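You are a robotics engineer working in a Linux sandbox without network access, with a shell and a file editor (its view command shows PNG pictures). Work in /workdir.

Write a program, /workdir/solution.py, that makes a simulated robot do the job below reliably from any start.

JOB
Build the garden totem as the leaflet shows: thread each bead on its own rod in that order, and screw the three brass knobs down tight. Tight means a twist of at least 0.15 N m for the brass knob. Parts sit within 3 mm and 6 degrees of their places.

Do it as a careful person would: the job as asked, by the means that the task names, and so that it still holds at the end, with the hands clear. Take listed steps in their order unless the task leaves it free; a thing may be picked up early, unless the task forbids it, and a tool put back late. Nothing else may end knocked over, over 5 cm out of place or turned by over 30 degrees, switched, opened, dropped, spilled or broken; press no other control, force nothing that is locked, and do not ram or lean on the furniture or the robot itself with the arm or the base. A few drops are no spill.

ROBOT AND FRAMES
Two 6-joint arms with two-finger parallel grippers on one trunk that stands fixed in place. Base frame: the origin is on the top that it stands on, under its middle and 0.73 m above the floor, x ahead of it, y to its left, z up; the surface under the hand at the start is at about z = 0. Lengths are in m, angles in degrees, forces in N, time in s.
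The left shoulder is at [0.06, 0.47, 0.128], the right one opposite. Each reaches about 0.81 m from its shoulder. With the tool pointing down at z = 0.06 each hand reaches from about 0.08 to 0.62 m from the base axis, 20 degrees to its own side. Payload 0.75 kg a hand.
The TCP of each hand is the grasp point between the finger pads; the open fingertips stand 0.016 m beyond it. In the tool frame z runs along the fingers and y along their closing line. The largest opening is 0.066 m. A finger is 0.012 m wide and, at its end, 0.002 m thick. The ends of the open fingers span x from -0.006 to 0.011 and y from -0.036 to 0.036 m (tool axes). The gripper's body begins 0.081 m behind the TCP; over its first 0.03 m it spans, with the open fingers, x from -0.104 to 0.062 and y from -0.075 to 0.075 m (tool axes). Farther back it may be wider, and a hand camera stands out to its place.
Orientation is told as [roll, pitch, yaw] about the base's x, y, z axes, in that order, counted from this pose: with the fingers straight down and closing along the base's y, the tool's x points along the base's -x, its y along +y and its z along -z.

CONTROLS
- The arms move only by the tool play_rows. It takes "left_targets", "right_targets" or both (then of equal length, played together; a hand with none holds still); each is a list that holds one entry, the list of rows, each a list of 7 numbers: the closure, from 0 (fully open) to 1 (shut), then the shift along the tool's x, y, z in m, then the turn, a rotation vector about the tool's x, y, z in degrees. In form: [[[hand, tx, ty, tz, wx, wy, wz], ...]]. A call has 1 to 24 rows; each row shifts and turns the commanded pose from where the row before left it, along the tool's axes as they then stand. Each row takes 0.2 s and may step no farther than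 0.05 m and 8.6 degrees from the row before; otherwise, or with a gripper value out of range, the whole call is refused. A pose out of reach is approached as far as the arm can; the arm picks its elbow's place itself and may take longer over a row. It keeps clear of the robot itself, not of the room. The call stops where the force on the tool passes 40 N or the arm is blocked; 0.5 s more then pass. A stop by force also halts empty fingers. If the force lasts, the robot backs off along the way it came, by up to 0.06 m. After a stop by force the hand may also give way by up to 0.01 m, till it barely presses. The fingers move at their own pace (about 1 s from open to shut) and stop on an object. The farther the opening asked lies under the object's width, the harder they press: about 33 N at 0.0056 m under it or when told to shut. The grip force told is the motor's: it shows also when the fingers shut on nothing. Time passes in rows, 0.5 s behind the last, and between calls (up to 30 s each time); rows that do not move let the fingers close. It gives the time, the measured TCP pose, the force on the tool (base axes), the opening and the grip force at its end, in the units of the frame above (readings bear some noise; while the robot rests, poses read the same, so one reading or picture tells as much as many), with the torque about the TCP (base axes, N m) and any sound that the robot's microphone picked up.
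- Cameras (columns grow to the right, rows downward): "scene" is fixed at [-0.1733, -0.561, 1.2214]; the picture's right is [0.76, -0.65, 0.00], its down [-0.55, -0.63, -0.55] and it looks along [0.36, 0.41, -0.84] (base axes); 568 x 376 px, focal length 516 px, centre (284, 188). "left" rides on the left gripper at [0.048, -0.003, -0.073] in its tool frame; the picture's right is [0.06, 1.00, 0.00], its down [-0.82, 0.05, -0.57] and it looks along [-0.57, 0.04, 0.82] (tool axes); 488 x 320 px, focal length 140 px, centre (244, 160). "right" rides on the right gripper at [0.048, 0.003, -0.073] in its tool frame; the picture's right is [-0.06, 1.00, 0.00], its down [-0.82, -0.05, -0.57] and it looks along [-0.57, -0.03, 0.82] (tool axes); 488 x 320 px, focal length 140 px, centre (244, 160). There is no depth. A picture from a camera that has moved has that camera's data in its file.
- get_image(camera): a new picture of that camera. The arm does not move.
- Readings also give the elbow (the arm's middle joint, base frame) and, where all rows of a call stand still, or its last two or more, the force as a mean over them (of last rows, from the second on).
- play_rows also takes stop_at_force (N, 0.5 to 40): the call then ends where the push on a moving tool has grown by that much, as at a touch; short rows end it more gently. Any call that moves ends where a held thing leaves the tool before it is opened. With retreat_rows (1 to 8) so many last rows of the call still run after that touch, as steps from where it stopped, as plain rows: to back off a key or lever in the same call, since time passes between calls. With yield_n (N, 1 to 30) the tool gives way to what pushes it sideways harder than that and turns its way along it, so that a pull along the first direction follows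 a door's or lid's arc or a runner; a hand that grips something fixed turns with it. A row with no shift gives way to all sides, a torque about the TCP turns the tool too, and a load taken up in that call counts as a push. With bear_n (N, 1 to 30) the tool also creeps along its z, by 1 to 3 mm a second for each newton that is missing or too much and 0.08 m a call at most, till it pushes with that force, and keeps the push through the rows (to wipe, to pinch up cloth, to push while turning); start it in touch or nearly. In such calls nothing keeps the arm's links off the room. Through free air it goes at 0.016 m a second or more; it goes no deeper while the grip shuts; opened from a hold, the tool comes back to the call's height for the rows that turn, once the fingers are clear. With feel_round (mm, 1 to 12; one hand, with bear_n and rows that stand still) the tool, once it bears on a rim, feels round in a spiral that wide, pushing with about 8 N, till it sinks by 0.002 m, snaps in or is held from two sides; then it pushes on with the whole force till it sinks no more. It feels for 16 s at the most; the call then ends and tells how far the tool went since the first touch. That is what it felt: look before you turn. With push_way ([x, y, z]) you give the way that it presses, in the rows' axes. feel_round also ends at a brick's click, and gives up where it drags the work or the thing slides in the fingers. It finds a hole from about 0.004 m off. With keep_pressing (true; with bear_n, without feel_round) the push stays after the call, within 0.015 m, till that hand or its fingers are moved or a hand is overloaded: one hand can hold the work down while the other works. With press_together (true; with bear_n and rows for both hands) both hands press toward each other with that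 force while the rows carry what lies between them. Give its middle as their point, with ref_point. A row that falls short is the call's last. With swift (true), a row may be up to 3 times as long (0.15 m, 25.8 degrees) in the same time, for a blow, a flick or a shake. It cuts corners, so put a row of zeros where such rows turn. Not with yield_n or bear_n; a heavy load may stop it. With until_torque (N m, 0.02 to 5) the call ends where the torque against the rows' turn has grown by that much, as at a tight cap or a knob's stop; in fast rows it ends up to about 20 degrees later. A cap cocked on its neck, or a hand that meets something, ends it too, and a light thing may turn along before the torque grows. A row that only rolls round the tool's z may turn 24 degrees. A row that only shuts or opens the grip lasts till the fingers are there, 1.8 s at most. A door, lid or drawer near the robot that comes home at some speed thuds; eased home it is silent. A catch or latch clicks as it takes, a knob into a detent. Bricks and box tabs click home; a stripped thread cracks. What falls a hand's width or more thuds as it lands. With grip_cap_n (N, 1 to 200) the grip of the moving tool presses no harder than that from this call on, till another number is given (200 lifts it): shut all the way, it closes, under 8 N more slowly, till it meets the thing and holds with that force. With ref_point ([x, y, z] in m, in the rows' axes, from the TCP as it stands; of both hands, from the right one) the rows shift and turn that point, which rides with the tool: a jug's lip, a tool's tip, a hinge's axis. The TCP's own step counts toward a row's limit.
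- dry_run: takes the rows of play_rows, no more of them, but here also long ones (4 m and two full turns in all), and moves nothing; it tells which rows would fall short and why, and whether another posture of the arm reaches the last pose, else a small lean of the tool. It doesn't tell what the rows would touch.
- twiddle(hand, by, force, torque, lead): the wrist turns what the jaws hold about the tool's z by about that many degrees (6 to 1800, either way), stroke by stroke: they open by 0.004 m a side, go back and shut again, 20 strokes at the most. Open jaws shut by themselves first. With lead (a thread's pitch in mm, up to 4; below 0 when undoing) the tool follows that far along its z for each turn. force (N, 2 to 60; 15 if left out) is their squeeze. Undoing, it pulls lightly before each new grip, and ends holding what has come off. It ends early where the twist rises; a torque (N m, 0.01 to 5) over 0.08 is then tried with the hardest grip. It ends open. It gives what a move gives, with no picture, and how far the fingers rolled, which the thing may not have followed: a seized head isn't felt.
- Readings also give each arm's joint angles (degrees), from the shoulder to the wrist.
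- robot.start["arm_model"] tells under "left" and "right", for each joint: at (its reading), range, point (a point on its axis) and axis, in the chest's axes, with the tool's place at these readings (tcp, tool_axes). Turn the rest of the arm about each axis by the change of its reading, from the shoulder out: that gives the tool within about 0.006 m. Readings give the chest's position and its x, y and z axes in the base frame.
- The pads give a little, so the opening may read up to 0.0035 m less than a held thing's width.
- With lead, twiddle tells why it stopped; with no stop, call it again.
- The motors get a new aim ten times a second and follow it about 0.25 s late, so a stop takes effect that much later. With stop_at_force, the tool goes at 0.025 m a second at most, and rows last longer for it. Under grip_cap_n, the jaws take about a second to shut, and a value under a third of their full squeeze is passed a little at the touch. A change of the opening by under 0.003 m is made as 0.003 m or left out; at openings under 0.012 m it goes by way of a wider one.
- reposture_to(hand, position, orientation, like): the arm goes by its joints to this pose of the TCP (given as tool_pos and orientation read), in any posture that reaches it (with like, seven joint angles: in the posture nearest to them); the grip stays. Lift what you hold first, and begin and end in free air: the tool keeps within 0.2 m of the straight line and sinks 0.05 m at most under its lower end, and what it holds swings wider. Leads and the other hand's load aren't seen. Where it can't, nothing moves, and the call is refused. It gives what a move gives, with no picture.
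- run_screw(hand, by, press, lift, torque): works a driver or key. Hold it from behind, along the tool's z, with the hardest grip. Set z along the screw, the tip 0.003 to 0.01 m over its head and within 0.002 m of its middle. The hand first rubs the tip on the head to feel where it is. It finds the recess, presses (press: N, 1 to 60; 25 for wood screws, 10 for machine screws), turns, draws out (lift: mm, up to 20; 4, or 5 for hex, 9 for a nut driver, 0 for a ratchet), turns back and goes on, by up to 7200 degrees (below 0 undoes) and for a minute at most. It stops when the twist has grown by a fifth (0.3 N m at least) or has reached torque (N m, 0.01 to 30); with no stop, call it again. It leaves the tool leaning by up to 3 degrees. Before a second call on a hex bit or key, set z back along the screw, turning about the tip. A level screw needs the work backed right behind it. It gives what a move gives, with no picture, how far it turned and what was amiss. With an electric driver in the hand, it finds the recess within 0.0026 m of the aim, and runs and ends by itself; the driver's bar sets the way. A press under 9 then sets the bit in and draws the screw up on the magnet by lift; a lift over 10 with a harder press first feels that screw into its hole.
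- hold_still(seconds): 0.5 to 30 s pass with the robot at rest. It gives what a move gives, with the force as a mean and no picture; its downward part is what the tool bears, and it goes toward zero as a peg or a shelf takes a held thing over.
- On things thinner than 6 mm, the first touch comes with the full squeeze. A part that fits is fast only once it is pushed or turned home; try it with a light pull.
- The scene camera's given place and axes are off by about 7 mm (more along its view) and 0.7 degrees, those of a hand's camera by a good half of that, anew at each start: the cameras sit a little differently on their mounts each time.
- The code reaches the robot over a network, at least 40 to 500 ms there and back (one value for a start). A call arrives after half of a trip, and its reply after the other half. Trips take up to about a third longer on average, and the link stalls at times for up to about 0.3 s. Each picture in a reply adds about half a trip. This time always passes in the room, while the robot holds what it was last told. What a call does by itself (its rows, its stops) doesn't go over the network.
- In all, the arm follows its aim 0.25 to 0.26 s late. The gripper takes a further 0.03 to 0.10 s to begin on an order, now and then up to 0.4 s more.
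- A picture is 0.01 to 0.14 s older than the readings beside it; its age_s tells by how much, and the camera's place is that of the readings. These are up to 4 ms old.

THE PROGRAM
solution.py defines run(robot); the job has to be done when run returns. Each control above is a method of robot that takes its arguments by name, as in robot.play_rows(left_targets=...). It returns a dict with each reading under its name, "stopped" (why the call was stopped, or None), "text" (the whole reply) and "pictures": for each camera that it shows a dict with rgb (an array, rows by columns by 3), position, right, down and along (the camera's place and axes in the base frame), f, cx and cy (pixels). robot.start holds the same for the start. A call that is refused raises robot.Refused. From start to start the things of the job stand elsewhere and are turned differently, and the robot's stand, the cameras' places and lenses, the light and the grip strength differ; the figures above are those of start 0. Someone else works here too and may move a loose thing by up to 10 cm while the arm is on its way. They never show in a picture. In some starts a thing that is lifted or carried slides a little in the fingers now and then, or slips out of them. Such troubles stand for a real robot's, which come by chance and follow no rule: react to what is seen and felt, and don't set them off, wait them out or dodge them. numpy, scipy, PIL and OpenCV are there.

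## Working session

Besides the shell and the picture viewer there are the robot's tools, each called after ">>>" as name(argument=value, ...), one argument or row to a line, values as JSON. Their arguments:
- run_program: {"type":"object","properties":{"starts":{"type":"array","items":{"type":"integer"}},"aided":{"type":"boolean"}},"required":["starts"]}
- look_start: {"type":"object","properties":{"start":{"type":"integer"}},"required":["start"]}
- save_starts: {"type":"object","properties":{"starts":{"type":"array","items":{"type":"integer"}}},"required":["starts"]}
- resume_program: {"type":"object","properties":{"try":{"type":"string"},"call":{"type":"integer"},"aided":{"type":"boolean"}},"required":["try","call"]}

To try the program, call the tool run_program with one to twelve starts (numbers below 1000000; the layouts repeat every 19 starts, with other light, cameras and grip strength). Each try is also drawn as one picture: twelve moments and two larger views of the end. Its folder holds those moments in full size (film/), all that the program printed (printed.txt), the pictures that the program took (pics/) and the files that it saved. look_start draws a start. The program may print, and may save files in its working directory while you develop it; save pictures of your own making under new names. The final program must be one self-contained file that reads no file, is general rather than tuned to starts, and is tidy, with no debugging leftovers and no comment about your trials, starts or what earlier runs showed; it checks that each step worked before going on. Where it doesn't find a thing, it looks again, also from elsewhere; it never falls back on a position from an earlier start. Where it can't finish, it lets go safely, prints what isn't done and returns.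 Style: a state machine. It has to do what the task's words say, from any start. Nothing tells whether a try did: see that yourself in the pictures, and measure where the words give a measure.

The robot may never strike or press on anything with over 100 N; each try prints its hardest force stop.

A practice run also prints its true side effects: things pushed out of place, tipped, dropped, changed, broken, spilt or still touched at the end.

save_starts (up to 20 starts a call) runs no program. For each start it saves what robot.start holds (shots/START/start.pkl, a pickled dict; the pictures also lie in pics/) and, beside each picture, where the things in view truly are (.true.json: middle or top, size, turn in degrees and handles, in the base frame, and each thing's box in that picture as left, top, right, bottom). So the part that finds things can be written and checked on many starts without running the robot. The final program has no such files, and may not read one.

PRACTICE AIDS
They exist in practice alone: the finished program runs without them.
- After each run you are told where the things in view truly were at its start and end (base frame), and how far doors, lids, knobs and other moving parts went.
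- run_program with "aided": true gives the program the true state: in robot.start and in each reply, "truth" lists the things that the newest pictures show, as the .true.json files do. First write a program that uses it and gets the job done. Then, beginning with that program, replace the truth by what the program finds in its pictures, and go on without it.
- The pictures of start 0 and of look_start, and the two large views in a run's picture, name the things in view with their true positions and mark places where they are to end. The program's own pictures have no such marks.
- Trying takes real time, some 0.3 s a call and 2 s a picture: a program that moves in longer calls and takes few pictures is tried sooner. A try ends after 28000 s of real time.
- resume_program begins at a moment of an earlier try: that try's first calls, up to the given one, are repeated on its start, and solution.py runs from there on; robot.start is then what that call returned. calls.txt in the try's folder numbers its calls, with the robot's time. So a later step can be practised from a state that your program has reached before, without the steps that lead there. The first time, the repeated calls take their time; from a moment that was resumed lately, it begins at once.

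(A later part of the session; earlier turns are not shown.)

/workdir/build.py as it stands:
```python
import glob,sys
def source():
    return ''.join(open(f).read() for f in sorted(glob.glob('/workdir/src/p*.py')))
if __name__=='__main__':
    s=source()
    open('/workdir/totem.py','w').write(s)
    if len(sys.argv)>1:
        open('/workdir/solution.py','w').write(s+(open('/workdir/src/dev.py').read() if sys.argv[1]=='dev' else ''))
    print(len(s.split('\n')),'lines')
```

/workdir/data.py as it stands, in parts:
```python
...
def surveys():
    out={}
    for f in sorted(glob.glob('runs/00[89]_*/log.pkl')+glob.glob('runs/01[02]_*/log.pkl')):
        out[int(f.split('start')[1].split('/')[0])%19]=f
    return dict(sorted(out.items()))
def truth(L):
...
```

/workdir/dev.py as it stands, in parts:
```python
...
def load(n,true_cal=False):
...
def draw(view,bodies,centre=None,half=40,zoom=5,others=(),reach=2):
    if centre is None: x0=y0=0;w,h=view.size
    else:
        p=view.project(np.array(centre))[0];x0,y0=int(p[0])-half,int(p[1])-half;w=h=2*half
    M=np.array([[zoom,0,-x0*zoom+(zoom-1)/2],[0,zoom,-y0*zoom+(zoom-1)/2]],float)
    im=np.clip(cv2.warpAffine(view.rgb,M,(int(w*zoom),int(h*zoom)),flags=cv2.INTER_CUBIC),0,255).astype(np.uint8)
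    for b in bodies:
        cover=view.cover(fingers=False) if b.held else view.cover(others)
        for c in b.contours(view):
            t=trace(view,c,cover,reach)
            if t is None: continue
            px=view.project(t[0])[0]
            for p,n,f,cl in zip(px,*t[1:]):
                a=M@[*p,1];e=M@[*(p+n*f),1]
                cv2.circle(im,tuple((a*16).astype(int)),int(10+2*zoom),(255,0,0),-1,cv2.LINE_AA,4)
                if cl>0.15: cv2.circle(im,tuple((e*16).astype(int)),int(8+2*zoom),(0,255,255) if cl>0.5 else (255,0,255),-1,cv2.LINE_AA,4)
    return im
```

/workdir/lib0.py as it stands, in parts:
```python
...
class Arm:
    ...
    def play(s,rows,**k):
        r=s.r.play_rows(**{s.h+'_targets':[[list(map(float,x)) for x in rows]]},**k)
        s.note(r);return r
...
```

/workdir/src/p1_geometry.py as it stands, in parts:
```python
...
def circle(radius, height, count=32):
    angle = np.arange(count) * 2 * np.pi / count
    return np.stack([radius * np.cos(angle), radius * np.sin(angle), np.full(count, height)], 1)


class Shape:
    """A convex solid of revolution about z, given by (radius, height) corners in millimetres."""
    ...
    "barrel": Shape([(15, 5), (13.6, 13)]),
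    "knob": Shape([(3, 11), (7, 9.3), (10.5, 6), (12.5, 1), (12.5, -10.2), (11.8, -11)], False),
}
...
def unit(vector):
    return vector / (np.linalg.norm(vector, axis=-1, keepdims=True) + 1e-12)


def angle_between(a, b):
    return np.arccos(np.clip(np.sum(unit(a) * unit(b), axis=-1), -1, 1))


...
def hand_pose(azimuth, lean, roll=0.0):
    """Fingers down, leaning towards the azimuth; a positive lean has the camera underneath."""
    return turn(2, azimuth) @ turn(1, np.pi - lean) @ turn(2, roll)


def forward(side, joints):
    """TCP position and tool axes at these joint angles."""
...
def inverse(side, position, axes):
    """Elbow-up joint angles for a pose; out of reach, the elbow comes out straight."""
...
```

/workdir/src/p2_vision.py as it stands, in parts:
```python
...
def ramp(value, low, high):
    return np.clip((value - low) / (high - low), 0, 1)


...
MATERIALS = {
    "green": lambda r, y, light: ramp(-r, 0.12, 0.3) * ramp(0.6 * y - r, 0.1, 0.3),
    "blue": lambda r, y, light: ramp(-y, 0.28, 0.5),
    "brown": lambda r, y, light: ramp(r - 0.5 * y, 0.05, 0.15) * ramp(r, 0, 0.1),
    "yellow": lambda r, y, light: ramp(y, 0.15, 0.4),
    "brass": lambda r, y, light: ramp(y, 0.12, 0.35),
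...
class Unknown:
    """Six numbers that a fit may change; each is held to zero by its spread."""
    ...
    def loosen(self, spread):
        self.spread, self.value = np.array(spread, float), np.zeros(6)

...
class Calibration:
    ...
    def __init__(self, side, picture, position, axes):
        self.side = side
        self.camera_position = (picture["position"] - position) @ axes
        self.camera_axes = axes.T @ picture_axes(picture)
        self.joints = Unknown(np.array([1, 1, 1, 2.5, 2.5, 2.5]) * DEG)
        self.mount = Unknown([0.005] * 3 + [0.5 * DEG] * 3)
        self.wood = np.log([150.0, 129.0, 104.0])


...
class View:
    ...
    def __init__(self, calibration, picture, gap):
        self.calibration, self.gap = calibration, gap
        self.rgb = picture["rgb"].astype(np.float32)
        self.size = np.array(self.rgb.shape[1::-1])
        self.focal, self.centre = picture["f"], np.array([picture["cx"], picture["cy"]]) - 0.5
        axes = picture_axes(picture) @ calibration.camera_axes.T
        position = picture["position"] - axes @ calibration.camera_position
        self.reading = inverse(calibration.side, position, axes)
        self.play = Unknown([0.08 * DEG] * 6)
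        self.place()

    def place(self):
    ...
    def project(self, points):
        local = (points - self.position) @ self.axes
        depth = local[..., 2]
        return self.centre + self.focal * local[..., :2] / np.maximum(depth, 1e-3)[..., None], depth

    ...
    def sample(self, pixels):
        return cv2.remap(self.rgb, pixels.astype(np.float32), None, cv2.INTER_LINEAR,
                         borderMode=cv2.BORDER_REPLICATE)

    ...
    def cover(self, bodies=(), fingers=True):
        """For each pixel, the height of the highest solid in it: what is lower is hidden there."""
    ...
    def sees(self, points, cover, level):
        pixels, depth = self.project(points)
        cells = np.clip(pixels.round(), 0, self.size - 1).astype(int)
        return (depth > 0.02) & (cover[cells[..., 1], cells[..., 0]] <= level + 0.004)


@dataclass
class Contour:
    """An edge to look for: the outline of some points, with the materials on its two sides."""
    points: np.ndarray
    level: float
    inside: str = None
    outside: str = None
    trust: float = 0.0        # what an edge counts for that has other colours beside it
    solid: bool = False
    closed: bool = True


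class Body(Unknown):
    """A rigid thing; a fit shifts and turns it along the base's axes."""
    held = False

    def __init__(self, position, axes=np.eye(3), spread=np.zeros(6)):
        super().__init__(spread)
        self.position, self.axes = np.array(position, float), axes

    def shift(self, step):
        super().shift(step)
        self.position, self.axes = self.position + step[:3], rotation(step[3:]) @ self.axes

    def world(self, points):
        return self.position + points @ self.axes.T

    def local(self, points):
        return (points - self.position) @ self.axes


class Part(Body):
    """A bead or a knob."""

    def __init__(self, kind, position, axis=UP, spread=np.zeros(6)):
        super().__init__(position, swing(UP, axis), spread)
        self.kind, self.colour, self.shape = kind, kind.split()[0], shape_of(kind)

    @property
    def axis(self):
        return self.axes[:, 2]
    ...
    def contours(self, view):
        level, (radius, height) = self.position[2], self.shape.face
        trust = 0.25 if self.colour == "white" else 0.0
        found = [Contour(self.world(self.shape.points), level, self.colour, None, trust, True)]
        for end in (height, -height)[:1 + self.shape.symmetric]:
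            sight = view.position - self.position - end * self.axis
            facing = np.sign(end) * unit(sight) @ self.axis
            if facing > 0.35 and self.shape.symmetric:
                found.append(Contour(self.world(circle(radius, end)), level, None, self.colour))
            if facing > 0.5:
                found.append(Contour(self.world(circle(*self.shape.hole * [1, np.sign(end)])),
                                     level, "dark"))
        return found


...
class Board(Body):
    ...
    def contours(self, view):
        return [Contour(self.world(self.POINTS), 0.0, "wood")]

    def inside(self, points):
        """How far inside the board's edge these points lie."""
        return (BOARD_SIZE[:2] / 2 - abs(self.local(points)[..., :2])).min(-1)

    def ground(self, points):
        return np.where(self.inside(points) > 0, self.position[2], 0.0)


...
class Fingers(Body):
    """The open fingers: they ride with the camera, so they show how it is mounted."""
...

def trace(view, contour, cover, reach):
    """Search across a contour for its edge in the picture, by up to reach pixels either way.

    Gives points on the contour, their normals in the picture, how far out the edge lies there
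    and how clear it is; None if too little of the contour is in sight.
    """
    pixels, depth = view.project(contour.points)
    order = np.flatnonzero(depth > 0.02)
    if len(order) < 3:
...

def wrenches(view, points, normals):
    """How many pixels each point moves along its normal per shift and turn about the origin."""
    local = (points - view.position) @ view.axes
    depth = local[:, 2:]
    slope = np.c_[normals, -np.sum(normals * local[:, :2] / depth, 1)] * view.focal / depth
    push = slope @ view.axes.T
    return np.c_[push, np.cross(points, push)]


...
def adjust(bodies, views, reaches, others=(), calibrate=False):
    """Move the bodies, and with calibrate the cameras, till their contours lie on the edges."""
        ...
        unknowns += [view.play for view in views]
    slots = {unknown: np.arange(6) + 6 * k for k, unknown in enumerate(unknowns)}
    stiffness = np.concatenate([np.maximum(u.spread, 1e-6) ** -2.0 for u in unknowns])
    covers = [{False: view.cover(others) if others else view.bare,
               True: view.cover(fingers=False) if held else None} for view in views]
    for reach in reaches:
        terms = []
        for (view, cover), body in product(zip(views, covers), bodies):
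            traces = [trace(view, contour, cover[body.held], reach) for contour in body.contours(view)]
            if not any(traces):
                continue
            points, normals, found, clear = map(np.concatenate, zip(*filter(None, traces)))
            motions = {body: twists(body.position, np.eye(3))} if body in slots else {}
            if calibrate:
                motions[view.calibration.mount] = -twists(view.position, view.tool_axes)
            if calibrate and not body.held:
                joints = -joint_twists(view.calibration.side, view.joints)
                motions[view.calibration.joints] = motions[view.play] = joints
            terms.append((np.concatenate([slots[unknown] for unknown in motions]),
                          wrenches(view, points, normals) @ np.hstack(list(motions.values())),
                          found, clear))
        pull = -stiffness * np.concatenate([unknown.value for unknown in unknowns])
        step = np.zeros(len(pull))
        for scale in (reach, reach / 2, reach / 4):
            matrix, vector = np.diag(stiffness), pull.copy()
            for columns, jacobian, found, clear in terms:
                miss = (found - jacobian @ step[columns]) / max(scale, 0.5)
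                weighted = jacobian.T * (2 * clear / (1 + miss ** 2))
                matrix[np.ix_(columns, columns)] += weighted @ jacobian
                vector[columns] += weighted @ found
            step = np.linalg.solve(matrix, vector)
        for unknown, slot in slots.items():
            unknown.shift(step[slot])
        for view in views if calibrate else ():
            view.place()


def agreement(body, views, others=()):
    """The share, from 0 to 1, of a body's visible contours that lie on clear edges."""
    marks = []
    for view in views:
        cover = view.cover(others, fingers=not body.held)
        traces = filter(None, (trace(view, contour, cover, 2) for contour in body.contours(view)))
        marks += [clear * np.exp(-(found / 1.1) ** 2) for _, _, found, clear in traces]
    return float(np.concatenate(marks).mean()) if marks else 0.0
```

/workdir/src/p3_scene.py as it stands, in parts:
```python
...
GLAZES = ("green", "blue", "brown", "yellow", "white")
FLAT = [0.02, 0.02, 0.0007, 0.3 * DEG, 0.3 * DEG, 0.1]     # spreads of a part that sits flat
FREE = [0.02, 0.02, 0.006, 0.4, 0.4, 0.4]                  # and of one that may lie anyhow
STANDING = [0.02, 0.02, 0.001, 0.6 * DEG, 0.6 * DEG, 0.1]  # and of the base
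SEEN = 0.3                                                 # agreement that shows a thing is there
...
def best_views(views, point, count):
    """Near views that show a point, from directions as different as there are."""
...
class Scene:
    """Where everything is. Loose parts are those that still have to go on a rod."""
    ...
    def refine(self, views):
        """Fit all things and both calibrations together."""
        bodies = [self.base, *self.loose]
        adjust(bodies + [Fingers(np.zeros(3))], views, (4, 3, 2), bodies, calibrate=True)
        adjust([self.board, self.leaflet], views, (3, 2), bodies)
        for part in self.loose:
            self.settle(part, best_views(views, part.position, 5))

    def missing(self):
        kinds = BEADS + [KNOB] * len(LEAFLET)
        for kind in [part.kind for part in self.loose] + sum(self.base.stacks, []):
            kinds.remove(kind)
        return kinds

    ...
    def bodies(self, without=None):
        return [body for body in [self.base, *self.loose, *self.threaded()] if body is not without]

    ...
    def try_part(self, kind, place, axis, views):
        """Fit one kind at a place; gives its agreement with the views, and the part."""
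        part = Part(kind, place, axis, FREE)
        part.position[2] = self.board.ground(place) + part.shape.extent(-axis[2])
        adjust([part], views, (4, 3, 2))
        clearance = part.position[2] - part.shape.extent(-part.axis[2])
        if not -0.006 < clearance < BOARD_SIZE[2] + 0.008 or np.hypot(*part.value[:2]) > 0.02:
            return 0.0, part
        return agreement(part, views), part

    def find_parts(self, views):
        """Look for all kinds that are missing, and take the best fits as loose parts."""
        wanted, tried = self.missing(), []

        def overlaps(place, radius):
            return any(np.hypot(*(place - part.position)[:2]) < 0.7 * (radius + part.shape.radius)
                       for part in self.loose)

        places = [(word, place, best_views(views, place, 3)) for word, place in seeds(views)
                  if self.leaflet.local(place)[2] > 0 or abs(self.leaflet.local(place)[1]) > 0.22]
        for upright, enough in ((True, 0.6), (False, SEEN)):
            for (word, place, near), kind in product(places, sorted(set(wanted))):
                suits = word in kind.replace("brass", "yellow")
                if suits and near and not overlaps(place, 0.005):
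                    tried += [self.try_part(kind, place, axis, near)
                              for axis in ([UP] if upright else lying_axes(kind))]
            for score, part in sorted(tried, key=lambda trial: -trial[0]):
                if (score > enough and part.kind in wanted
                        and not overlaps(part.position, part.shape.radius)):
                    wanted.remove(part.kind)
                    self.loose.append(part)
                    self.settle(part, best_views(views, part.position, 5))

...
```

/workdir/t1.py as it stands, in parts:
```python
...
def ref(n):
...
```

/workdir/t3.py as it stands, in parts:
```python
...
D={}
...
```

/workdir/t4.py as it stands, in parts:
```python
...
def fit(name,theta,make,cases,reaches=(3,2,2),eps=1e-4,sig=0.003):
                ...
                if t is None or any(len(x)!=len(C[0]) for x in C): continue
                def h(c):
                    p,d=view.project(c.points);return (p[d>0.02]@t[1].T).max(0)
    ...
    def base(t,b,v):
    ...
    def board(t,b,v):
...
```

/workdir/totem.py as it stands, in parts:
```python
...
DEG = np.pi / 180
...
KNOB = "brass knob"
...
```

View /workdir/v/m.png

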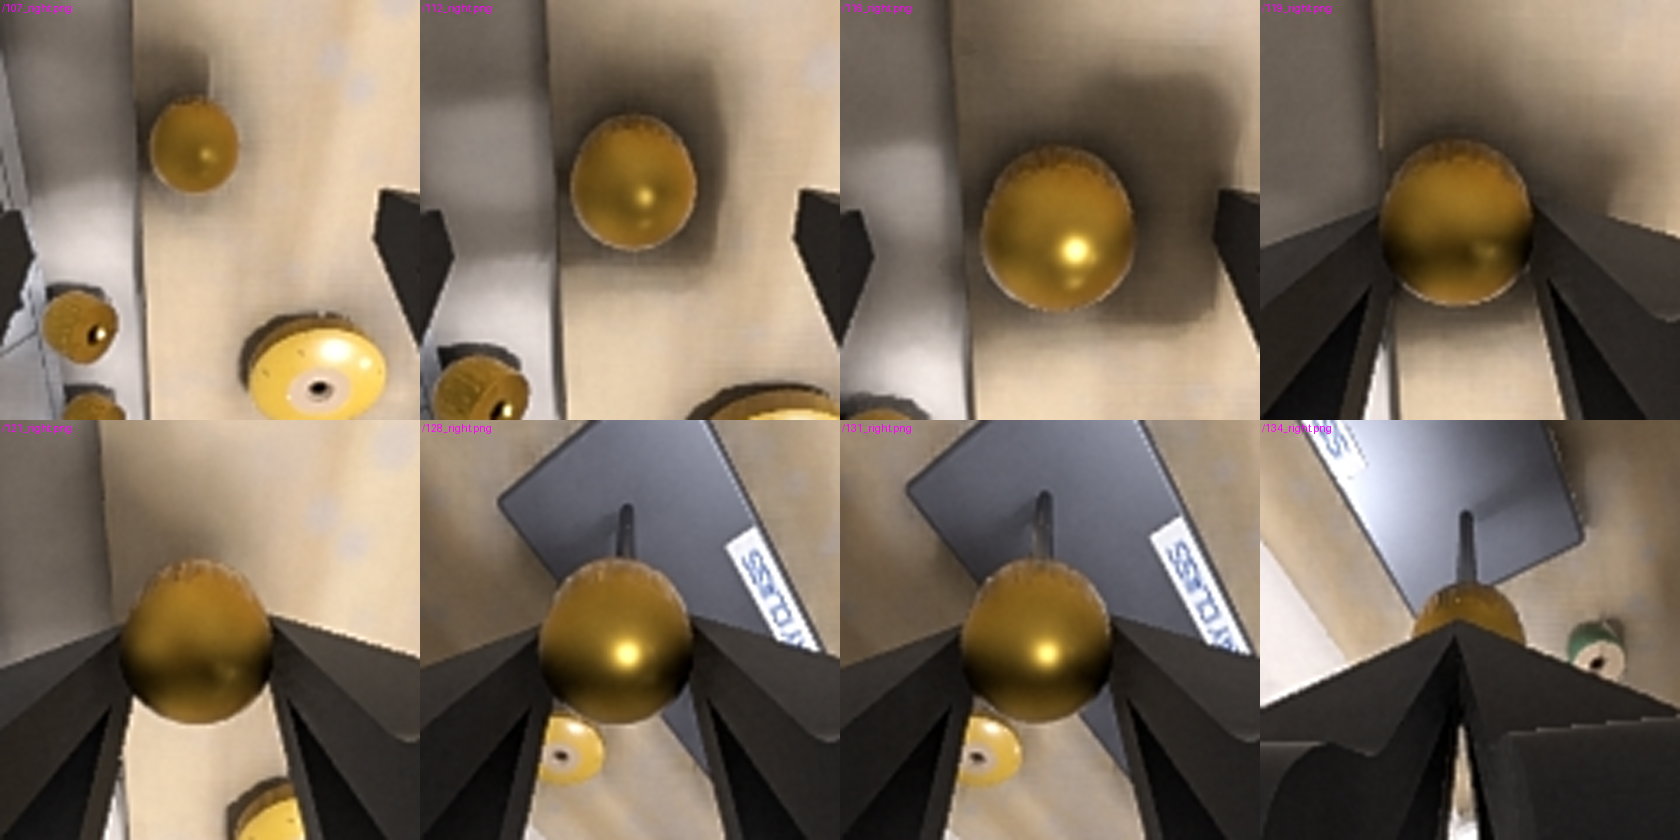

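```bash
cd /workdir && python - <<'E'
s=open('src/p2_vision.py').read()
s=s.replace('''        trust = 0.25 if self.colour == "white" else 0.0
''','''        trust = 0.35 if self.colour == "white" or "barrel" in self.kind else 0.0
''')
s=s.replace('''found.append(Contour(self.world(circle(radius, end)), level, None, self.colour))''','''found.append(Contour(self.world(circle(radius, end)), level, None, self.colour, trust))''')
a=s.index('def trace(');b=s.index('def wrenches')
s=s[:a]+'''@dataclass
class Edges:
    """What was found along a contour, point by point."""
    points: np.ndarray
    normals: np.ndarray     # in the picture, outwards
    offsets: np.ndarray     # how many pixels farther out the edge lies
    clarity: np.ndarray     # from 0 to 1
    lengths: np.ndarray     # how much of the contour each point stands for


def trace(view, contour, cover, reach):
    """Search across a contour for its edge, by up to reach pixels; None if it is out of sight."""
    pixels, depth = view.project(contour.points)
    order = np.flatnonzero(depth > 0.02)
    if len(order) < 3:
        return None
    if contour.closed:
        hull = cv2.convexHull(pixels[order].astype(np.float32), returnPoints=False)[:, 0]
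        order = order[np.r_[hull, hull[0]]]
    steps = np.diff(pixels[order], axis=0)
    arc = np.r_[0, np.cumsum(np.hypot(*steps.T) + 1e-9)]
    spacing = np.clip(arc[-1] / 40, 1.2, 5)
    marks = np.arange(0.5, arc[-1], spacing)
    edge = np.searchsorted(arc, marks) - 1
    share = ((marks - arc[edge]) / np.diff(arc)[edge])[:, None]
    points = contour.points[order[edge]] * (1 - share) + contour.points[order[edge + 1]] * share
    seen = view.sees(points, cover, contour.level)
    if seen.sum() < 5:
        return None
    points, normals = points[seen], unit(steps[edge[seen], ::-1] * [1, -1])
    pixels, depth = view.project(points)

    offsets = np.arange(-2 * reach - 4, 2 * reach + 5) / 2
    colours = view.sample(pixels[:, None] + offsets[:, None] * normals[:, None])
    inner, outer = colours[:, 2:-6] + colours[:, 3:-5], colours[:, 5:-3] + colours[:, 6:-2]
    contrast = np.linalg.norm(outer - inner, axis=2) / ((outer + inner).mean(2) + 120)
    gate, tint = np.full(contrast.shape, contour.trust), view.tint(colours)
    for material, sign in ((contour.inside, 1), (contour.outside, -1)):
        if material:
            suits = MATERIALS[material](*tint)
            suits = (suits[:, :-2] + suits[:, 1:-1] + suits[:, 2:]) / 3
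            gate = np.maximum(gate, sign * (suits[:, :-6] - suits[:, 6:]))
    offsets, rows = offsets[4:-4], np.arange(len(points))
    merit = np.sqrt(contrast) * gate * np.exp(-0.5 * (offsets / reach) ** 2)
    best = np.clip(merit.argmax(1), 1, len(offsets) - 2)
    for _ in range(2):
        best = np.clip(best - 1 + np.argmax([contrast[rows, best + k] for k in (-1, 0, 1)], 0),
                       1, len(offsets) - 2)
    before, peak, after = (contrast[rows, best + k] for k in (-1, 0, 1))
    bend = np.minimum(before - 2 * peak + after, -1e-6)
    found = offsets[best] + np.clip((before - after) / (4 * bend), -0.5, 0.5)
    clarity = gate[rows, best] * ramp(peak, 0.01, 0.08)
    return Edges(points, normals, found, clarity, spacing * depth / view.focal)


def trace_body(view, body, cover, reach):
    traces = [trace(view, contour, cover, reach) for contour in body.contours(view)]
    columns = zip(*(vars(edges).values() for edges in traces if edges))
    return Edges(*map(np.concatenate, columns)) if any(traces) else None


'''+s[b:]
s=s.replace('''            traces = [trace(view, contour, cover[body.held], reach) for contour in body.contours(view)]
            if not any(traces):
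                continue
            points, normals, found, clear = map(np.concatenate, zip(*filter(None, traces)))
''','''            edges = trace_body(view, body, cover[body.held], reach)
            if not edges:
                continue
''')
s=s.replace('''            terms.append((np.concatenate([slots[unknown] for unknown in motions]),
                          wrenches(view, points, normals) @ np.hstack(list(motions.values())),
                          found, clear))''','''            terms.append((edges, np.concatenate([slots[unknown] for unknown in motions]),
                          wrenches(view, edges) @ np.hstack(list(motions.values()))))''')
s=s.replace('''            for columns, jacobian, found, clear in terms:
                miss = (found - jacobian @ step[columns]) / max(scale, 0.5)
                weighted = jacobian.T * (2 * clear / (1 + miss ** 2))''','''            for edges, columns, jacobian in terms:
                miss = (edges.offsets - jacobian @ step[columns]) / max(scale, 0.5)
                weighted = jacobian.T * (2 * edges.clarity / (1 + miss ** 2))''').replace('weighted @ found','weighted @ edges.offsets')
s=s.replace('''def wrenches(view, points, normals):''','''def wrenches(view, edges):''').replace('''    local = (points - view.position) @ view.axes
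    depth = local[:, 2:]
    slope = np.c_[normals, -np.sum(normals * local[:, :2] / depth, 1)] * view.focal / depth
    push = slope @ view.axes.T
    return np.c_[push, np.cross(points, push)]''','''    local = (edges.points - view.position) @ view.axes
    depth = local[:, 2:]
    slope = np.c_[edges.normals, -np.sum(edges.normals * local[:, :2] / depth, 1)]
    push = (slope * view.focal / depth) @ view.axes.T
    return np.c_[push, np.cross(edges.points, push)]''')
a=s.index('def agreement')
s=s[:a]+'''def evidence(body, views, others=()):
    """How much of a body's contours lies on clear edges, and how much is in sight, per view."""
    total = np.zeros(2)
    for view in views:
        edges = trace_body(view, body, view.cover(others, fingers=not body.held), 2)
        if edges:
            on_edge = edges.clarity * np.exp(-(edges.offsets / 1.1) ** 2)
            total += edges.lengths @ on_edge, edges.lengths.sum()
    return total / max(len(views), 1)


def agreement(body, views, others=()):
    """The share, from 0 to 1, of a body's visible contours that lies on clear edges."""
    confirmed, in_sight = evidence(body, views, others)
    return confirmed / max(in_sight, 1e-6)
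'''
open('src/p2_vision.py','w').write(s)
s=open('src/p3_scene.py').read()
s=s.replace('''        """Fit one kind at a place; gives its agreement with the views, and the part."""''','''        """Fit one kind at a place; gives the length of contour that speaks for it, and the part."""''')
s=s.replace('''            return 0.0, part
        return agreement(part, views), part
''','''            return 0.0, part
        confirmed, in_sight = evidence(part, views)
        return confirmed - 0.2 * in_sight, part
''').replace('((True, 0.6), (False, SEEN))','((True, 0.07), (False, 0.005))')
s=s.replace('FLAT = [0.02, 0.02,','FLAT = [0.05, 0.05,').replace('FREE = [0.02, 0.02,','FREE = [0.05, 0.05,').replace('STANDING = [0.02, 0.02,','STANDING = [0.05, 0.05,')
open('src/p3_scene.py','w').write(s)
s=open('dev.py').read()
s=s.replace("px=view.project(t[0])[0]","t=list(vars(t).values())[:4];px=view.project(t[0])[0]")
open('dev.py','w').write(s)
s=open('t4.py').read()
s=s.replace("                def h(c):","                t=list(vars(t).values())\n                def h(c):")
open('t4.py','w').write(s)
E
cat > t7.py <<'E'
from t1 import *
SEL=[0,1,2,3,4,5,6,7,9,11]
def one(n):
    G,cals,V=load(n);V=[v for i,v in enumerate(V) if i%12 in SEL]
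    t=time.process_time();S=Scene(V);t=time.process_time()-t
    b=G['base'];bad=[]
    K=[(p,G['parts'][p.kind]) for p in S.loose if p.kind in G['parts']]
    D=np.array([(p.position-g['centre'])*1000 for p,g in K]);X=np.array([g['centre'][:2] for p,g in K])-[0.33,0]
    ok=np.hypot(*D[:,:2].T)<15;A=np.zeros((len(X),2,3));A[:,0,0]=A[:,1,1]=1;A[:,0,2]=-X[:,1];A[:,1,2]=X[:,0]
    s=np.linalg.lstsq(A[ok].reshape(-1,3),D[ok,:2].ravel())[0];D[:,:2]-=A@s
    for (p,g),d in zip(K,D):
        gt=min(g['tilt'],180-g['tilt'])
        if np.hypot(*d[:2])>3 or abs(p.tilt/DEG-gt)>6: bad.append('%s %d,%d,%d t%d/%d'%(p.kind,*d,p.tilt/DEG,gt))
    sc=sorted((round(float(agreement(p,best_views(V,p.position,4),S.bodies(p))),2),p.kind) for p in S.loose)
    lf=S.board.local(S.leaflet.position)
    print(n,'%.0fs'%t,'gauge',s.round(),'sd',np.std(D[ok],0).round(1),'lf',(lf[:2]*1000-[140,0]).round(0),round(S.leaflet.value[5]/DEG,1),'kn',[round(p.tilt/DEG) for p in S.loose if p.kind==KNOB],sc[0],S.missing() or '',bad or '','BASE' if abs((np.arctan2(S.base.axes[1,0],S.base.axes[0,0])/DEG-b['yaw']-90+180)%360-180)>3 else '',flush=True)
    return S,V,G
def stored(n):
    S,C,P=pickle.load(open(f'gt/S{n}.pkl','rb'));G,_,V=load(n);V=[v for i,v in enumerate(V) if i%12 in SEL]
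    for i,(v,p) in enumerate(zip(V,P)): v.calibration=C[i//len(SEL)];v.play.value=p;v.place()
    return S,V,G
if __name__=='__main__':
    for n in map(int,sys.argv[1:]):
        S,V,G=one(n);pickle.dump((S,[v.calibration for v in V[::len(SEL)]],[v.play.value for v in V]),open(f'gt/S{n}.pkl','wb'))
E
cat > all7.sh <<'E'
python build.py; (python t7.py 0 1 2 3 4 5 6 7 8 9 > a.txt 2>&1 & python t7.py 10 11 12 13 14 15 16 17 18 > b.txt 2>&1; wait); cat a.txt b.txt | cut -c1-260
E
sh all7.sh
```

```text
819 lines
0 16s gauge [-3. -1. -4.] sd [0.4 1.5 0.3] lf [48.  3.] 1.4 kn [29, 41, 0] (0.35, 'green barrel')   
1 29s gauge [ -5.  -2. -11.] sd [0.4 0.5 0.5] lf [45.  1.] 1.6 kn [0, 66, 127] (0.37, 'green barrel')   
2 21s gauge [ 3. -1. -4.] sd [0.5 1.3 0.2] lf [47.  1.] 1.8 kn [0, 0, 0] (0.28, 'white round')   
3 12s gauge [ 2. -4. -6.] sd [0.3 0.7 0.4] lf [46.  1.] 1.6 kn [0, 143, 42] (0.35, 'green barrel')   
4 8s gauge [5. 4. 9.] sd [0.6 2.  0.6] lf [46.  1.] -0.8 kn [0, 0, 52] (0.4, 'blue barrel')  ['green barrel 1,-4,0 t84/90'] 
5 9s gauge [6. 3. 7.] sd [0.5 1.8 0.9] lf [40. 26.] -1.3 kn [0, 0, 0] (0.18, 'yellow barrel')  ['yellow barrel 0,0,-3 t0/27'] 
6 13s gauge [-4. -1.  6.] sd [0.4 1.2 0.2] lf [46.  2.] -1.6 kn [0, 0, 0] (0.43, 'blue barrel')   
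7 15s gauge [ 1. -1. -1.] sd [0.3 1.3 0.2] lf [ 49. -14.] -2.5 kn [10, 0, 122] (0.33, 'green barrel')   
8 15s gauge [ 4.  4. 12.] sd [0.5 1.4 0.3] lf [50.  1.] -1.6 kn [0, 0, 0] (0.28, 'white round')   
9 14s gauge [ 1. -2.  3.] sd [0.5 1.3 0.3] lf [47.  2.] -1.9 kn [0, 0, 44] (0.33, 'yellow barrel')   
10 16s gauge [9. 0. 1.] sd [0.3 0.5 0.2] lf [43.  1.] -1.4 kn [0, 43, 58] (0.35, 'green barrel')   
11 10s gauge [ 0. -4. -2.] sd [0.5 1.3 0.2] lf [44.  2.] 2.1 kn [0, 0, 0] (0.31, 'yellow barrel')   
12 11s gauge [-0. -1. -6.] sd [0.5 1.3 0.2] lf [ 34. -28.] 1.0 kn [43, 106, 0] (0.34, 'yellow barrel')   
13 11s gauge [-3.  3.  4.] sd [0.4 1.1 0.3] lf [41. 19.] -1.1 kn [0, 108, 177] (0.36, 'green barrel')   
14 19s gauge [-0. -0. -0.] sd [0.4 0.9 0.3] lf [49. 21.] -2.8 kn [0, 0, 0] (0.38, 'blue barrel')   
15 18s gauge [-1.  4. 17.] sd [0.5 0.9 0.4] lf [44.  0.] -0.5 kn [0, 0, 70] (0.39, 'blue barrel')   
16 31s gauge [ 1. -4. -2.] sd [0.4 1.2 0.2] lf [46.  3.] 1.2 kn [0, 0, 105] (0.4, 'green barrel')   
17 33s gauge [ -3.  -2. -11.] sd [0.5 1.1 0.3] lf [ 48. -17.] -0.0 kn [0, 0, 43] (0.41, 'green barrel')   
18 14s gauge [1. 1. 3.] sd [0.6 1.4 0.5] lf [46.  2.] -1.6 kn [0, 73, 130] (0.27, 'yellow barrel')   
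```

```bash
cd /workdir && python t3.py >/dev/null; cat > t10.py <<'E'
from t7 import *
def local_error(C,R):
    out=[]
    for c in C:
        r=R[c.side];s=SIDES[c.side]
        for p,az,lean in(((0.25,0.3,0.03),0,0),((0.45,0.3,0.03),0,0),((0.42,0.1,0.03),60,20),((0.3,0.05,0.18),50,0),((0.3,-0.08,0.18),60,35)):
            p=np.array(p)*[1,s,1];A=hand_pose(-s*az*DEG,lean*DEG)
            q=inverse(c.side,p,A)-c.joints.value;P,B=forward(c.side,q+r.joints.value)
            out.append([(P-p)[2]*1000,angle_between(A[:,2],B[:,2])/DEG,*((c.mount.value-r.mount.value)[:3]*1000)])
    return np.array(out)
if __name__=='__main__':
    D=pickle.load(open('gt/ref.pkl','rb'));E=[];J=[]
    for n in range(19):
        S,C,_=pickle.load(open(f'gt/S{n}.pkl','rb'));E.append(local_error(C,D[n]['cals']));J+=[(c.joints.value-D[n]['cals'][c.side].joints.value)/DEG for c in C]
    E=np.array(E).reshape(-1,5,5);print(E.mean(0).round(2));print(E.std(0).round(2));print(np.mean(J,0).round(2),np.std(J,0).round(2))
    J=[D[n]['cals'][h].joints.value/DEG for n in range(19) for h in SIDES];print('true',np.mean(J,0).round(2),np.std(J,0).round(2))
    J=[D[n]['cals'][h].mount.value*1000 for n in range(19) for h in SIDES];print('mount',np.mean(J,0).round(2),np.std(J,0).round(2))
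    J=np.array([D[n]['play'] for n in range(19)])/DEG;print('play sd',J.std((0,1)).round(3));print(J.mean(0)[:12].round(2))
E
python t10.py
```

```text
[[-0.45  0.15  0.01 -0.04 -0.03]
 [-0.74  0.16  0.01 -0.04 -0.03]
 [-0.84  0.19  0.01 -0.04 -0.03]
 [-0.84  0.18  0.01 -0.04 -0.03]
 [-0.98  0.24  0.01 -0.04 -0.03]]
[[0.29 0.11 0.06 0.12 0.11]
 [1.04 0.12 0.06 0.12 0.11]
 [1.21 0.14 0.06 0.12 0.11]
 [1.1  0.13 0.06 0.12 0.11]
 [1.09 0.17 0.06 0.12 0.11]]
[-0.03 -0.1   0.   -0.    0.04 -0.05] [0.28 0.54 0.67 0.18 0.13 0.24]
true [ 0.11  0.08 -0.04 -0.19  0.07  0.13] [0.92 0.59 0.65 2.32 1.39 2.08]
mount [-0.42 -0.89  0.29  0.41 -0.39  0.42] [3.26 2.76 4.65 4.09 5.18 5.07]
play sd [0.077 0.081 0.065 0.075 0.065 0.049]
[[ 0.01  0.    0.02  0.    0.02 -0.01]
 [-0.01  0.02 -0.    0.02 -0.02  0.02]
 [-0.02 -0.01 -0.01 -0.01 -0.01 -0.01]
 [-0.   -0.    0.01 -0.02  0.01 -0.02]
 [-0.    0.    0.   -0.02 -0.   -0.01]
 [-0.03  0.01 -0.01 -0.01 -0.    0.02]
 [-0.02 -0.    0.    0.01  0.    0.02]
 [-0.   -0.02 -0.01 -0.    0.    0.  ]
 [ 0.01 -0.01 -0.02 -0.01 -0.02  0.  ]
 [ 0.01  0.03 -0.01  0.03 -0.01  0.  ]
 [ 0.04 -0.02 -0.01  0.02  0.01 -0.  ]
 [ 0.02  0.    0.02 -0.01  0.03 -0.02]]
```

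```bash
cd /workdir && cat > t11.py <<'E'
from t10 import *
D=pickle.load(open('gt/ref.pkl','rb'))
import copy
def trial(play,board,N):
    E=[];J=[];res=[];sd=[]
    for n in N:
        S,V,G=stored(n);C=[V[0].calibration,V[-1].calibration]
        for c in C: c.joints.spread=np.array([0.9,0.6,0.65,2.3,1.5,2.2])*DEG
        for v in V: v.play.loosen([play*DEG]*6);v.place()
        P=[p for p in S.loose if p.kind!=KNOB]
        for p in P:
            if p.tilt<0.02: p.position[2]=S.board.ground(p.position)*0+(0.012 if p.position[2]>p.shape.half+0.006 else 0)+p.shape.half
            p.loosen(p.spread)
        bodies=[S.base,*P]
        adjust(bodies+[Fingers(np.zeros(3))]+[S.board]*board,V,(3,2,2),bodies,True)
        e=[trace_body(v,p,v.cover(bodies),2) for v in V[::3] for p in P];o=np.concatenate([x.offsets[x.clarity>0.5] for x in e if x]);res.append([np.median(o),np.median(abs(o-np.median(o)))])
        E.append(local_error(C,D[n]['cals']));J+=[(c.joints.value-D[n]['cals'][c.side].joints.value)/DEG for c in C]
        sd.append(np.array([(p.position-G['parts'][p.kind]['centre'])*1000 for p in P if p.kind in G['parts']]).std(0))
    E=np.array(E).reshape(-1,5,5);print(play,board,'z',E.mean(0)[:,0].round(1),E.std(0)[:,0].round(1),'tilt',E.mean(0)[:,1].round(2),'J',np.std(J,0).round(2),np.mean(res,0).round(3),np.mean(sd,0).round(1),flush=True)
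for play in map(float,sys.argv[1:]):
    for board in(0,1): trial(play,board,range(0,19,2))
E
python t11.py 0.08 0.01 > a.txt & python t11.py 0.03 > b.txt; wait; cat a.txt b.txt
```

```text
0.08 0 z [-0.5 -0.6 -0.7 -0.7 -0.9] [0.2 1.  1.1 1.  1. ] tilt [0.14 0.16 0.18 0.17 0.23] J [0.27 0.51 0.62 0.17 0.11 0.23] [-0.073  0.264] [1.4 1.3 0.3]
0.08 1 z [-0.2 -0.1 -0.1 -0.1 -0.1] [0.2 0.9 1.1 1.  0.9] tilt [0.14 0.15 0.17 0.17 0.22] J [0.25 0.49 0.61 0.17 0.12 0.22] [-0.101  0.268] [1.4 0.6 0.3]
0.01 0 z [-0.3 -0.5 -0.6 -0.5 -0.8] [0.4 1.3 1.5 1.4 1.4] tilt [0.15 0.16 0.17 0.18 0.22] J [0.24 0.55 0.65 0.15 0.11 0.21] [-0.096  0.287] [1.4 0.9 0.5]
0.01 1 z [-0.3 -0.4 -0.4 -0.4 -0.5] [0.3 1.  1.2 1.1 1. ] tilt [0.12 0.13 0.15 0.14 0.2 ] J [0.23 0.51 0.63 0.15 0.09 0.21] [-0.104  0.288] [1.4 0.7 0.4]
0.03 0 z [-0.2 -0.4 -0.5 -0.5 -0.7] [0.3 1.1 1.2 1.1 1.1] tilt [0.13 0.14 0.16 0.16 0.21] J [0.24 0.51 0.61 0.15 0.09 0.21] [-0.09   0.272] [1.4 0.9 0.4]
0.03 1 z [-0.2 -0.2 -0.2 -0.3 -0.3] [0.2 0.9 1.1 1.  0.9] tilt [0.12 0.13 0.15 0.14 0.2 ] J [0.24 0.49 0.6  0.16 0.09 0.21] [-0.102  0.274] [1.4 0.6 0.3]
```

```bash
cd /workdir && python - <<'E'
s=open('src/p2_vision.py').read()
s=s.replace('Unknown([0.08 * DEG] * 6)','Unknown([0.03 * DEG] * 6)').replace('np.array([1, 1, 1, 2.5, 2.5, 2.5])','np.array([0.9, 0.6, 0.7, 2.3, 1.5, 2.3])').replace('[0.005] * 3 + [0.5 * DEG] * 3','[0.004] * 3 + [0.4 * DEG] * 3')
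open('src/p2_vision.py','w').write(s)
s=open('src/p3_scene.py').read()
s=s.replace('''        bodies = [self.base, *self.loose]
        adjust(bodies + [Fingers(np.zeros(3))], views, (4, 3, 2), bodies, calibrate=True)
        adjust([self.board, self.leaflet], views, (3, 2), bodies)
''','''        beads = [part for part in self.loose if part.kind != KNOB]
        adjust([self.board, self.base, *beads, Fingers(np.zeros(3))], views, (4, 3, 2),
               self.bodies(), calibrate=True)
        adjust([self.leaflet], views, (3, 2), self.bodies())
''')
open('src/p3_scene.py','w').write(s)
import glob,json,pickle
for n in range(19):
    K={}
    for f in glob.glob(f'shots/{n}/**/*.true.json',recursive=True):
        T=json.load(open(f));T=T['things'] if isinstance(T,dict) else T
        for t in T:
            if 'knob' in t['name']: K[tuple(t['centre'])]=t['tilt']
    print(n,K,end='; ')
E
python build.py; python - <<'E'
from data import *
K={}
for n,f in surveys().items():
    T=truth(pickle.load(open(f,'rb')))
    K[n]=[t for t in T if 'knob' in t['name']]
    print(n,[(t['centre'],t['tilt']) for t in K[n]],end='; ')
E
```

```text
0 {}; 1 {}; 2 {}; 3 {}; 4 {}; 5 {}; 6 {}; 7 {}; 8 {}; 9 {}; 10 {}; 11 {}; 12 {}; 13 {}; 14 {}; 15 {}; 16 {}; 17 {}; 18 {}; 820 lines
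0 []; 1 []; 2 []; 3 []; 4 []; 5 []; 6 []; 7 []; 8 [([0.454, 0.177, 0.023], 0)]; 9 []; 10 []; 11 []; 12 []; 13 []; 14 []; 15 [([0.488, -0.002, 0.023], 0)]; 16 []; 17 [([0.503, 0.103, 0.016], 35)]; 18 []; 
```

```bash
cd /workdir && cat > t12.py <<'E'
from t7 import *
from t4 import fit
K=[]
for n in range(19):
    S,V,G=stored(n)
    for p in S.loose:
        if p.kind==KNOB and S.board.inside(p.position)>0.014 and p.tilt<50*DEG:
            q=Part(KNOB,[*p.position[:2],0.0228],UP,[0.05,0.05,0.0005,0.001,0.001,0.01]);K.append((q,[v for v in V if np.linalg.norm(v.position-p.position)<0.36 and v.sees(p.position,v.bare,0)]))
print(len(K))
Z=np.array([11,9.5,6.5,3,-1,-6,-10.9])/1000;th=np.array([2.5,6.5,10,12,12.5,12.3,11.5])/1000
def make(t,b,v):
    b.shape=Shape(np.c_[t,Z]*1000,False);return b.contours(v)
for it in range(4):
    for q,vs in K: make(th,q,vs[0]);adjust([q],vs,(2,))
    th=fit('knob',th,make,[(v,v.bare,q) for q,vs in K for v in vs],(2,))
print(np.mean([q.position[2] for q,_ in K]))
E
python t12.py
```

```text
27
knob [ 2.5   6.81 10.02 12.02 12.5  12.29 11.7 ] n 5428 mad 0.15 clear 0.98
knob [ 2.5   6.88  9.97 12.   12.51 12.28 11.76] n 5450 mad 0.15 clear 0.98
knob [ 2.5   6.87  9.92 11.98 12.52 12.28 11.79] n 5451 mad 0.15 clear 0.98
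knob [ 2.5   6.83  9.89 11.96 12.52 12.28 11.81] n 5451 mad 0.15 clear 0.98
0.022720268106073235
```

```bash
cd /workdir && python - <<'E'
s=open('src/p1_geometry.py').read()
s=s.replace('Shape([(3, 11), (7, 9.3), (10.5, 6), (12.5, 1), (12.5, -10.2), (11.8, -11)], False)','Shape([(2.5, 11), (6.8, 9.5), (9.9, 6.5), (12, 3), (12.5, -1), (12.3, -6), (11.8, -11)],\n                  symmetric=False)')
open('src/p1_geometry.py','w').write(s)
E
cat exp7.py | head -30; grep -v "^left\|^right" runs/011_start3/printed.txt | head -30 | cut -c1-250; cat fric.py
```

```text
VIEWS=[((0.22,0.30,0.23),0,0,0),((0.39,0.30,0.23),0,0,0),((0.40,0.12,0.26),0,8,0),((0.26,0.10,0.26),0,0,0),
((0.24,0.14,0.26),35,25,0),((0.28,0.22,0.23),70,35,0),((0.38,0.18,0.25),105,25,0),((0.40,0.04,0.26),50,20,0),((0.38,0.06,0.25),70,15,-30),
((0.32,0.30,0.16),60,10,0),((0.30,0.30,0.15),-10,35,0),((0.22,0.33,0.14),-50,10,0)]
def qgo(a,q,hold=1):
    q0=cmdq(a)
    n=1
    while True:
        P=[fk(a.h,q0+(q-q0)*i/n) for i in range(n+1)]
        if all(np.linalg.norm(P[i][0]-P[i+1][0])<0.045 and Ro.from_matrix(P[i][1].T@P[i+1][1]).magnitude()<0.14 for i in range(n)): break
        n+=1
    a.run(P[1:]+[P[-1]]*hold)
def sync(a,q):
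    P,Q=fk(a.h,q)
    like=np.degrees(q)*([-1,1,1,-1,1,-1] if a.h=='left' else 1)
    r=a.r.reposture_to(hand=a.h,position=[float(x) for x in P],orientation=[float(x) for x in rpy(Q)],like=[float(x) for x in np.insert(like,2,0)])
    a.p,a.R=P,Q;a.note(r)

def run(robot):
    L=Arm(robot,'left');A=Arm(robot,'right')
    a=A
    q=ik(a.h,[0.33,-0.1,0.26],tool(50,25));sync(a,q)
    d=np.radians([0.08,0.25,0.15,0.1,0.1,0.1])
    for s in [1]*16+[-1]*22+[1]*10:
        q=q+s*d;qgo(a,q,hold=0)
    for s in [1,-1,1,-1,1,-1]:
        a.run([fk(a.h,q+s*d*k*2) for k in range(1,11)]);q=q+s*d*20
    for s in [1,-1,1,-1,1,-1]:
        a.run([fk(a.h,q+s*d*8)]);q=q+s*d*8
    for k in range(4): a.run([fk(a.h,q)])
    for k in range(3): a.note(robot.hold_still(seconds=5))
{'stopped': None, 'text': "right hand would fall short: row 1 (row 1: the arm would meet the robot's body; short by 0.036 m and 12.0 degrees; no clear posture reaches the last pose from here; it does with the tool turned by [-15.0, 26.0, 0.0] degrees
0.03 0 0 .BBB ...B .... 
0.03 90 0 .BBB ...B .... 
0.03 30 35 BBBB BBBB .BBB 
0.03 90 35 B.BB B... .... 
0.24 0 0 .BBB ...B .... 
0.24 90 0 .BBB ...B .... 
0.24 30 35 BBBB BBBB .BBB 
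0.24 90 35 ..BB .... .... 
     truth [('totem', 0.31, 0.015, 0.101, -90.0, 0), ('brass', 0.517, 0.011, 0.012, 160.0, 125)]
   tline err [-0.4 -0.7 -3.5] [-0.03  0.59 -1.82  0.16  1.18 -0.07]
   settle 0 [-0.03  0.59 -1.82  0.16  1.18 -0.07] [0.4 0.7 3.5]
   settle 1 [-0.01 -0.53 -0.6   0.04  0.51 -0.05] [0.5 0.6 8.6]
   tline err [ 0.2 -0.3  0.9] [ 0.    0.1  -0.03  0.09 -0.06 -0.09]
   settle 0 [ 0.    0.1  -0.03  0.09 -0.06 -0.09] [-0.2  0.3 -0.9]
   settle 1 [ 0.01  0.67 -1.13  0.    0.82  0.42] [-0.1  0.1 -0.9]
   tline err [ -0.3   0.3 -10.6] [-0.03 -0.62 -0.85 -0.03  0.92  0.23]
     truth [('totem', 0.31, 0.015, 0.101, -90.0, 0), ('brass', 0.517, 0.011, 0.012, 160.0, 125)]
   tline err [ 0.6  0.5 -7.3] [-0.04 -0.63 -0.39  0.16  0.36 -0.07]
   settle 0 [-0.04 -0.63 -0.39  0.16  0.36 -0.07] [-0.6 -0.4  7.3]
   settle 1 [ 0.13  0.08 -0.29  0.1   0.27 -0.  ] [-1.2  0.9  0.9]
     truth [('totem', 0.31, 0.015, 0.101, -90.0, 0), ('brass', 0.517, 0.011, 0.012, 160.0, 125)]
     truth [('totem', 0.31, 0.015, 0.101, -90.0, 0), ('brass', 0.517, 0.011, 0.012, 160.0, 125)]
[ 0.3125 -0.0603  0.1849]
     truth [('totem', 0.311, 0.014, 0.101, -90.0, 0), ('brass', 0.517, 0.011, 0.012, 160.0, 125)]
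[ 0.3102 -0.0626  0.2049] [0.09, -0.03, 0.02]
     truth [('totem', 0.311, 0.014, 0.101, -90.0, 0), ('brass', 0.517, 0.011, 0.012, 160.0, 125)]
[ 0.3103 -0.0627  0.205 ] [0.04, -0.02, 0.0]
     truth [('totem', 0.311, 0.014, 0.101, -90.0, 0), ('brass', 0.517, 0.011, 0.012, 160.0, 125)]
[ 0.3104 -0.0627  0.205 ] [0.05, -0.02, -0.01]
from lib0 import *
import glob
for f in sorted(glob.glob('runs/012*/log.pkl')):
    L=pickle.load(open(f,'rb'))
    for h in ['left','right']:
        Q=[];C=[];T=[]
        for r in L[1:]:
            if 'cmd' in r and r['cmd'][0]==h:
                q=ik(h,np.array(r[h+'_tool_pos']),rot(r[h+'_orientation']));c=ik(h,*r['cmd'][1:])
                Q.append(q);C.append(c)
        Q=np.array(Q)[1:];C=np.array(C)[1:];d=np.degrees(np.diff(Q,axis=0));lag=np.degrees(C-Q)[1:];Q=Q[1:]
        o=''
        u=np.sin(Q[:,1]+A1);fo=np.sin(Q[:,1]+Q[:,2]);w=np.array([fk(h,q)[1][:2,2]@[np.cos(q[0]),np.sin(q[0])] for q in Q])
        for j in range(6):
            m=abs(d[:,j])>0.3;s=np.sign(d[:,j])
            g={1:u+0.6*fo+0.15*w,2:fo+0.3*w,4:w}.get(j)
            cols=[s,np.ones(len(d))]+([g*s,g] if g is not None else [])
            A=np.stack(cols,1)[m];x=np.linalg.lstsq(A,lag[m,j],rcond=None)[0]
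            o+=f" |{' '.join('%.2f'%v for v in x)} s{(A@x-lag[m,j]).std():.2f}"
        print(f[-12:-8],h[0],o)
for i in range(12,len(d)-1):
    if i<26 or 44<i<60: print(np.degrees(Q[i]).round(0),d[i].round(1),lag[i].round(2))
```

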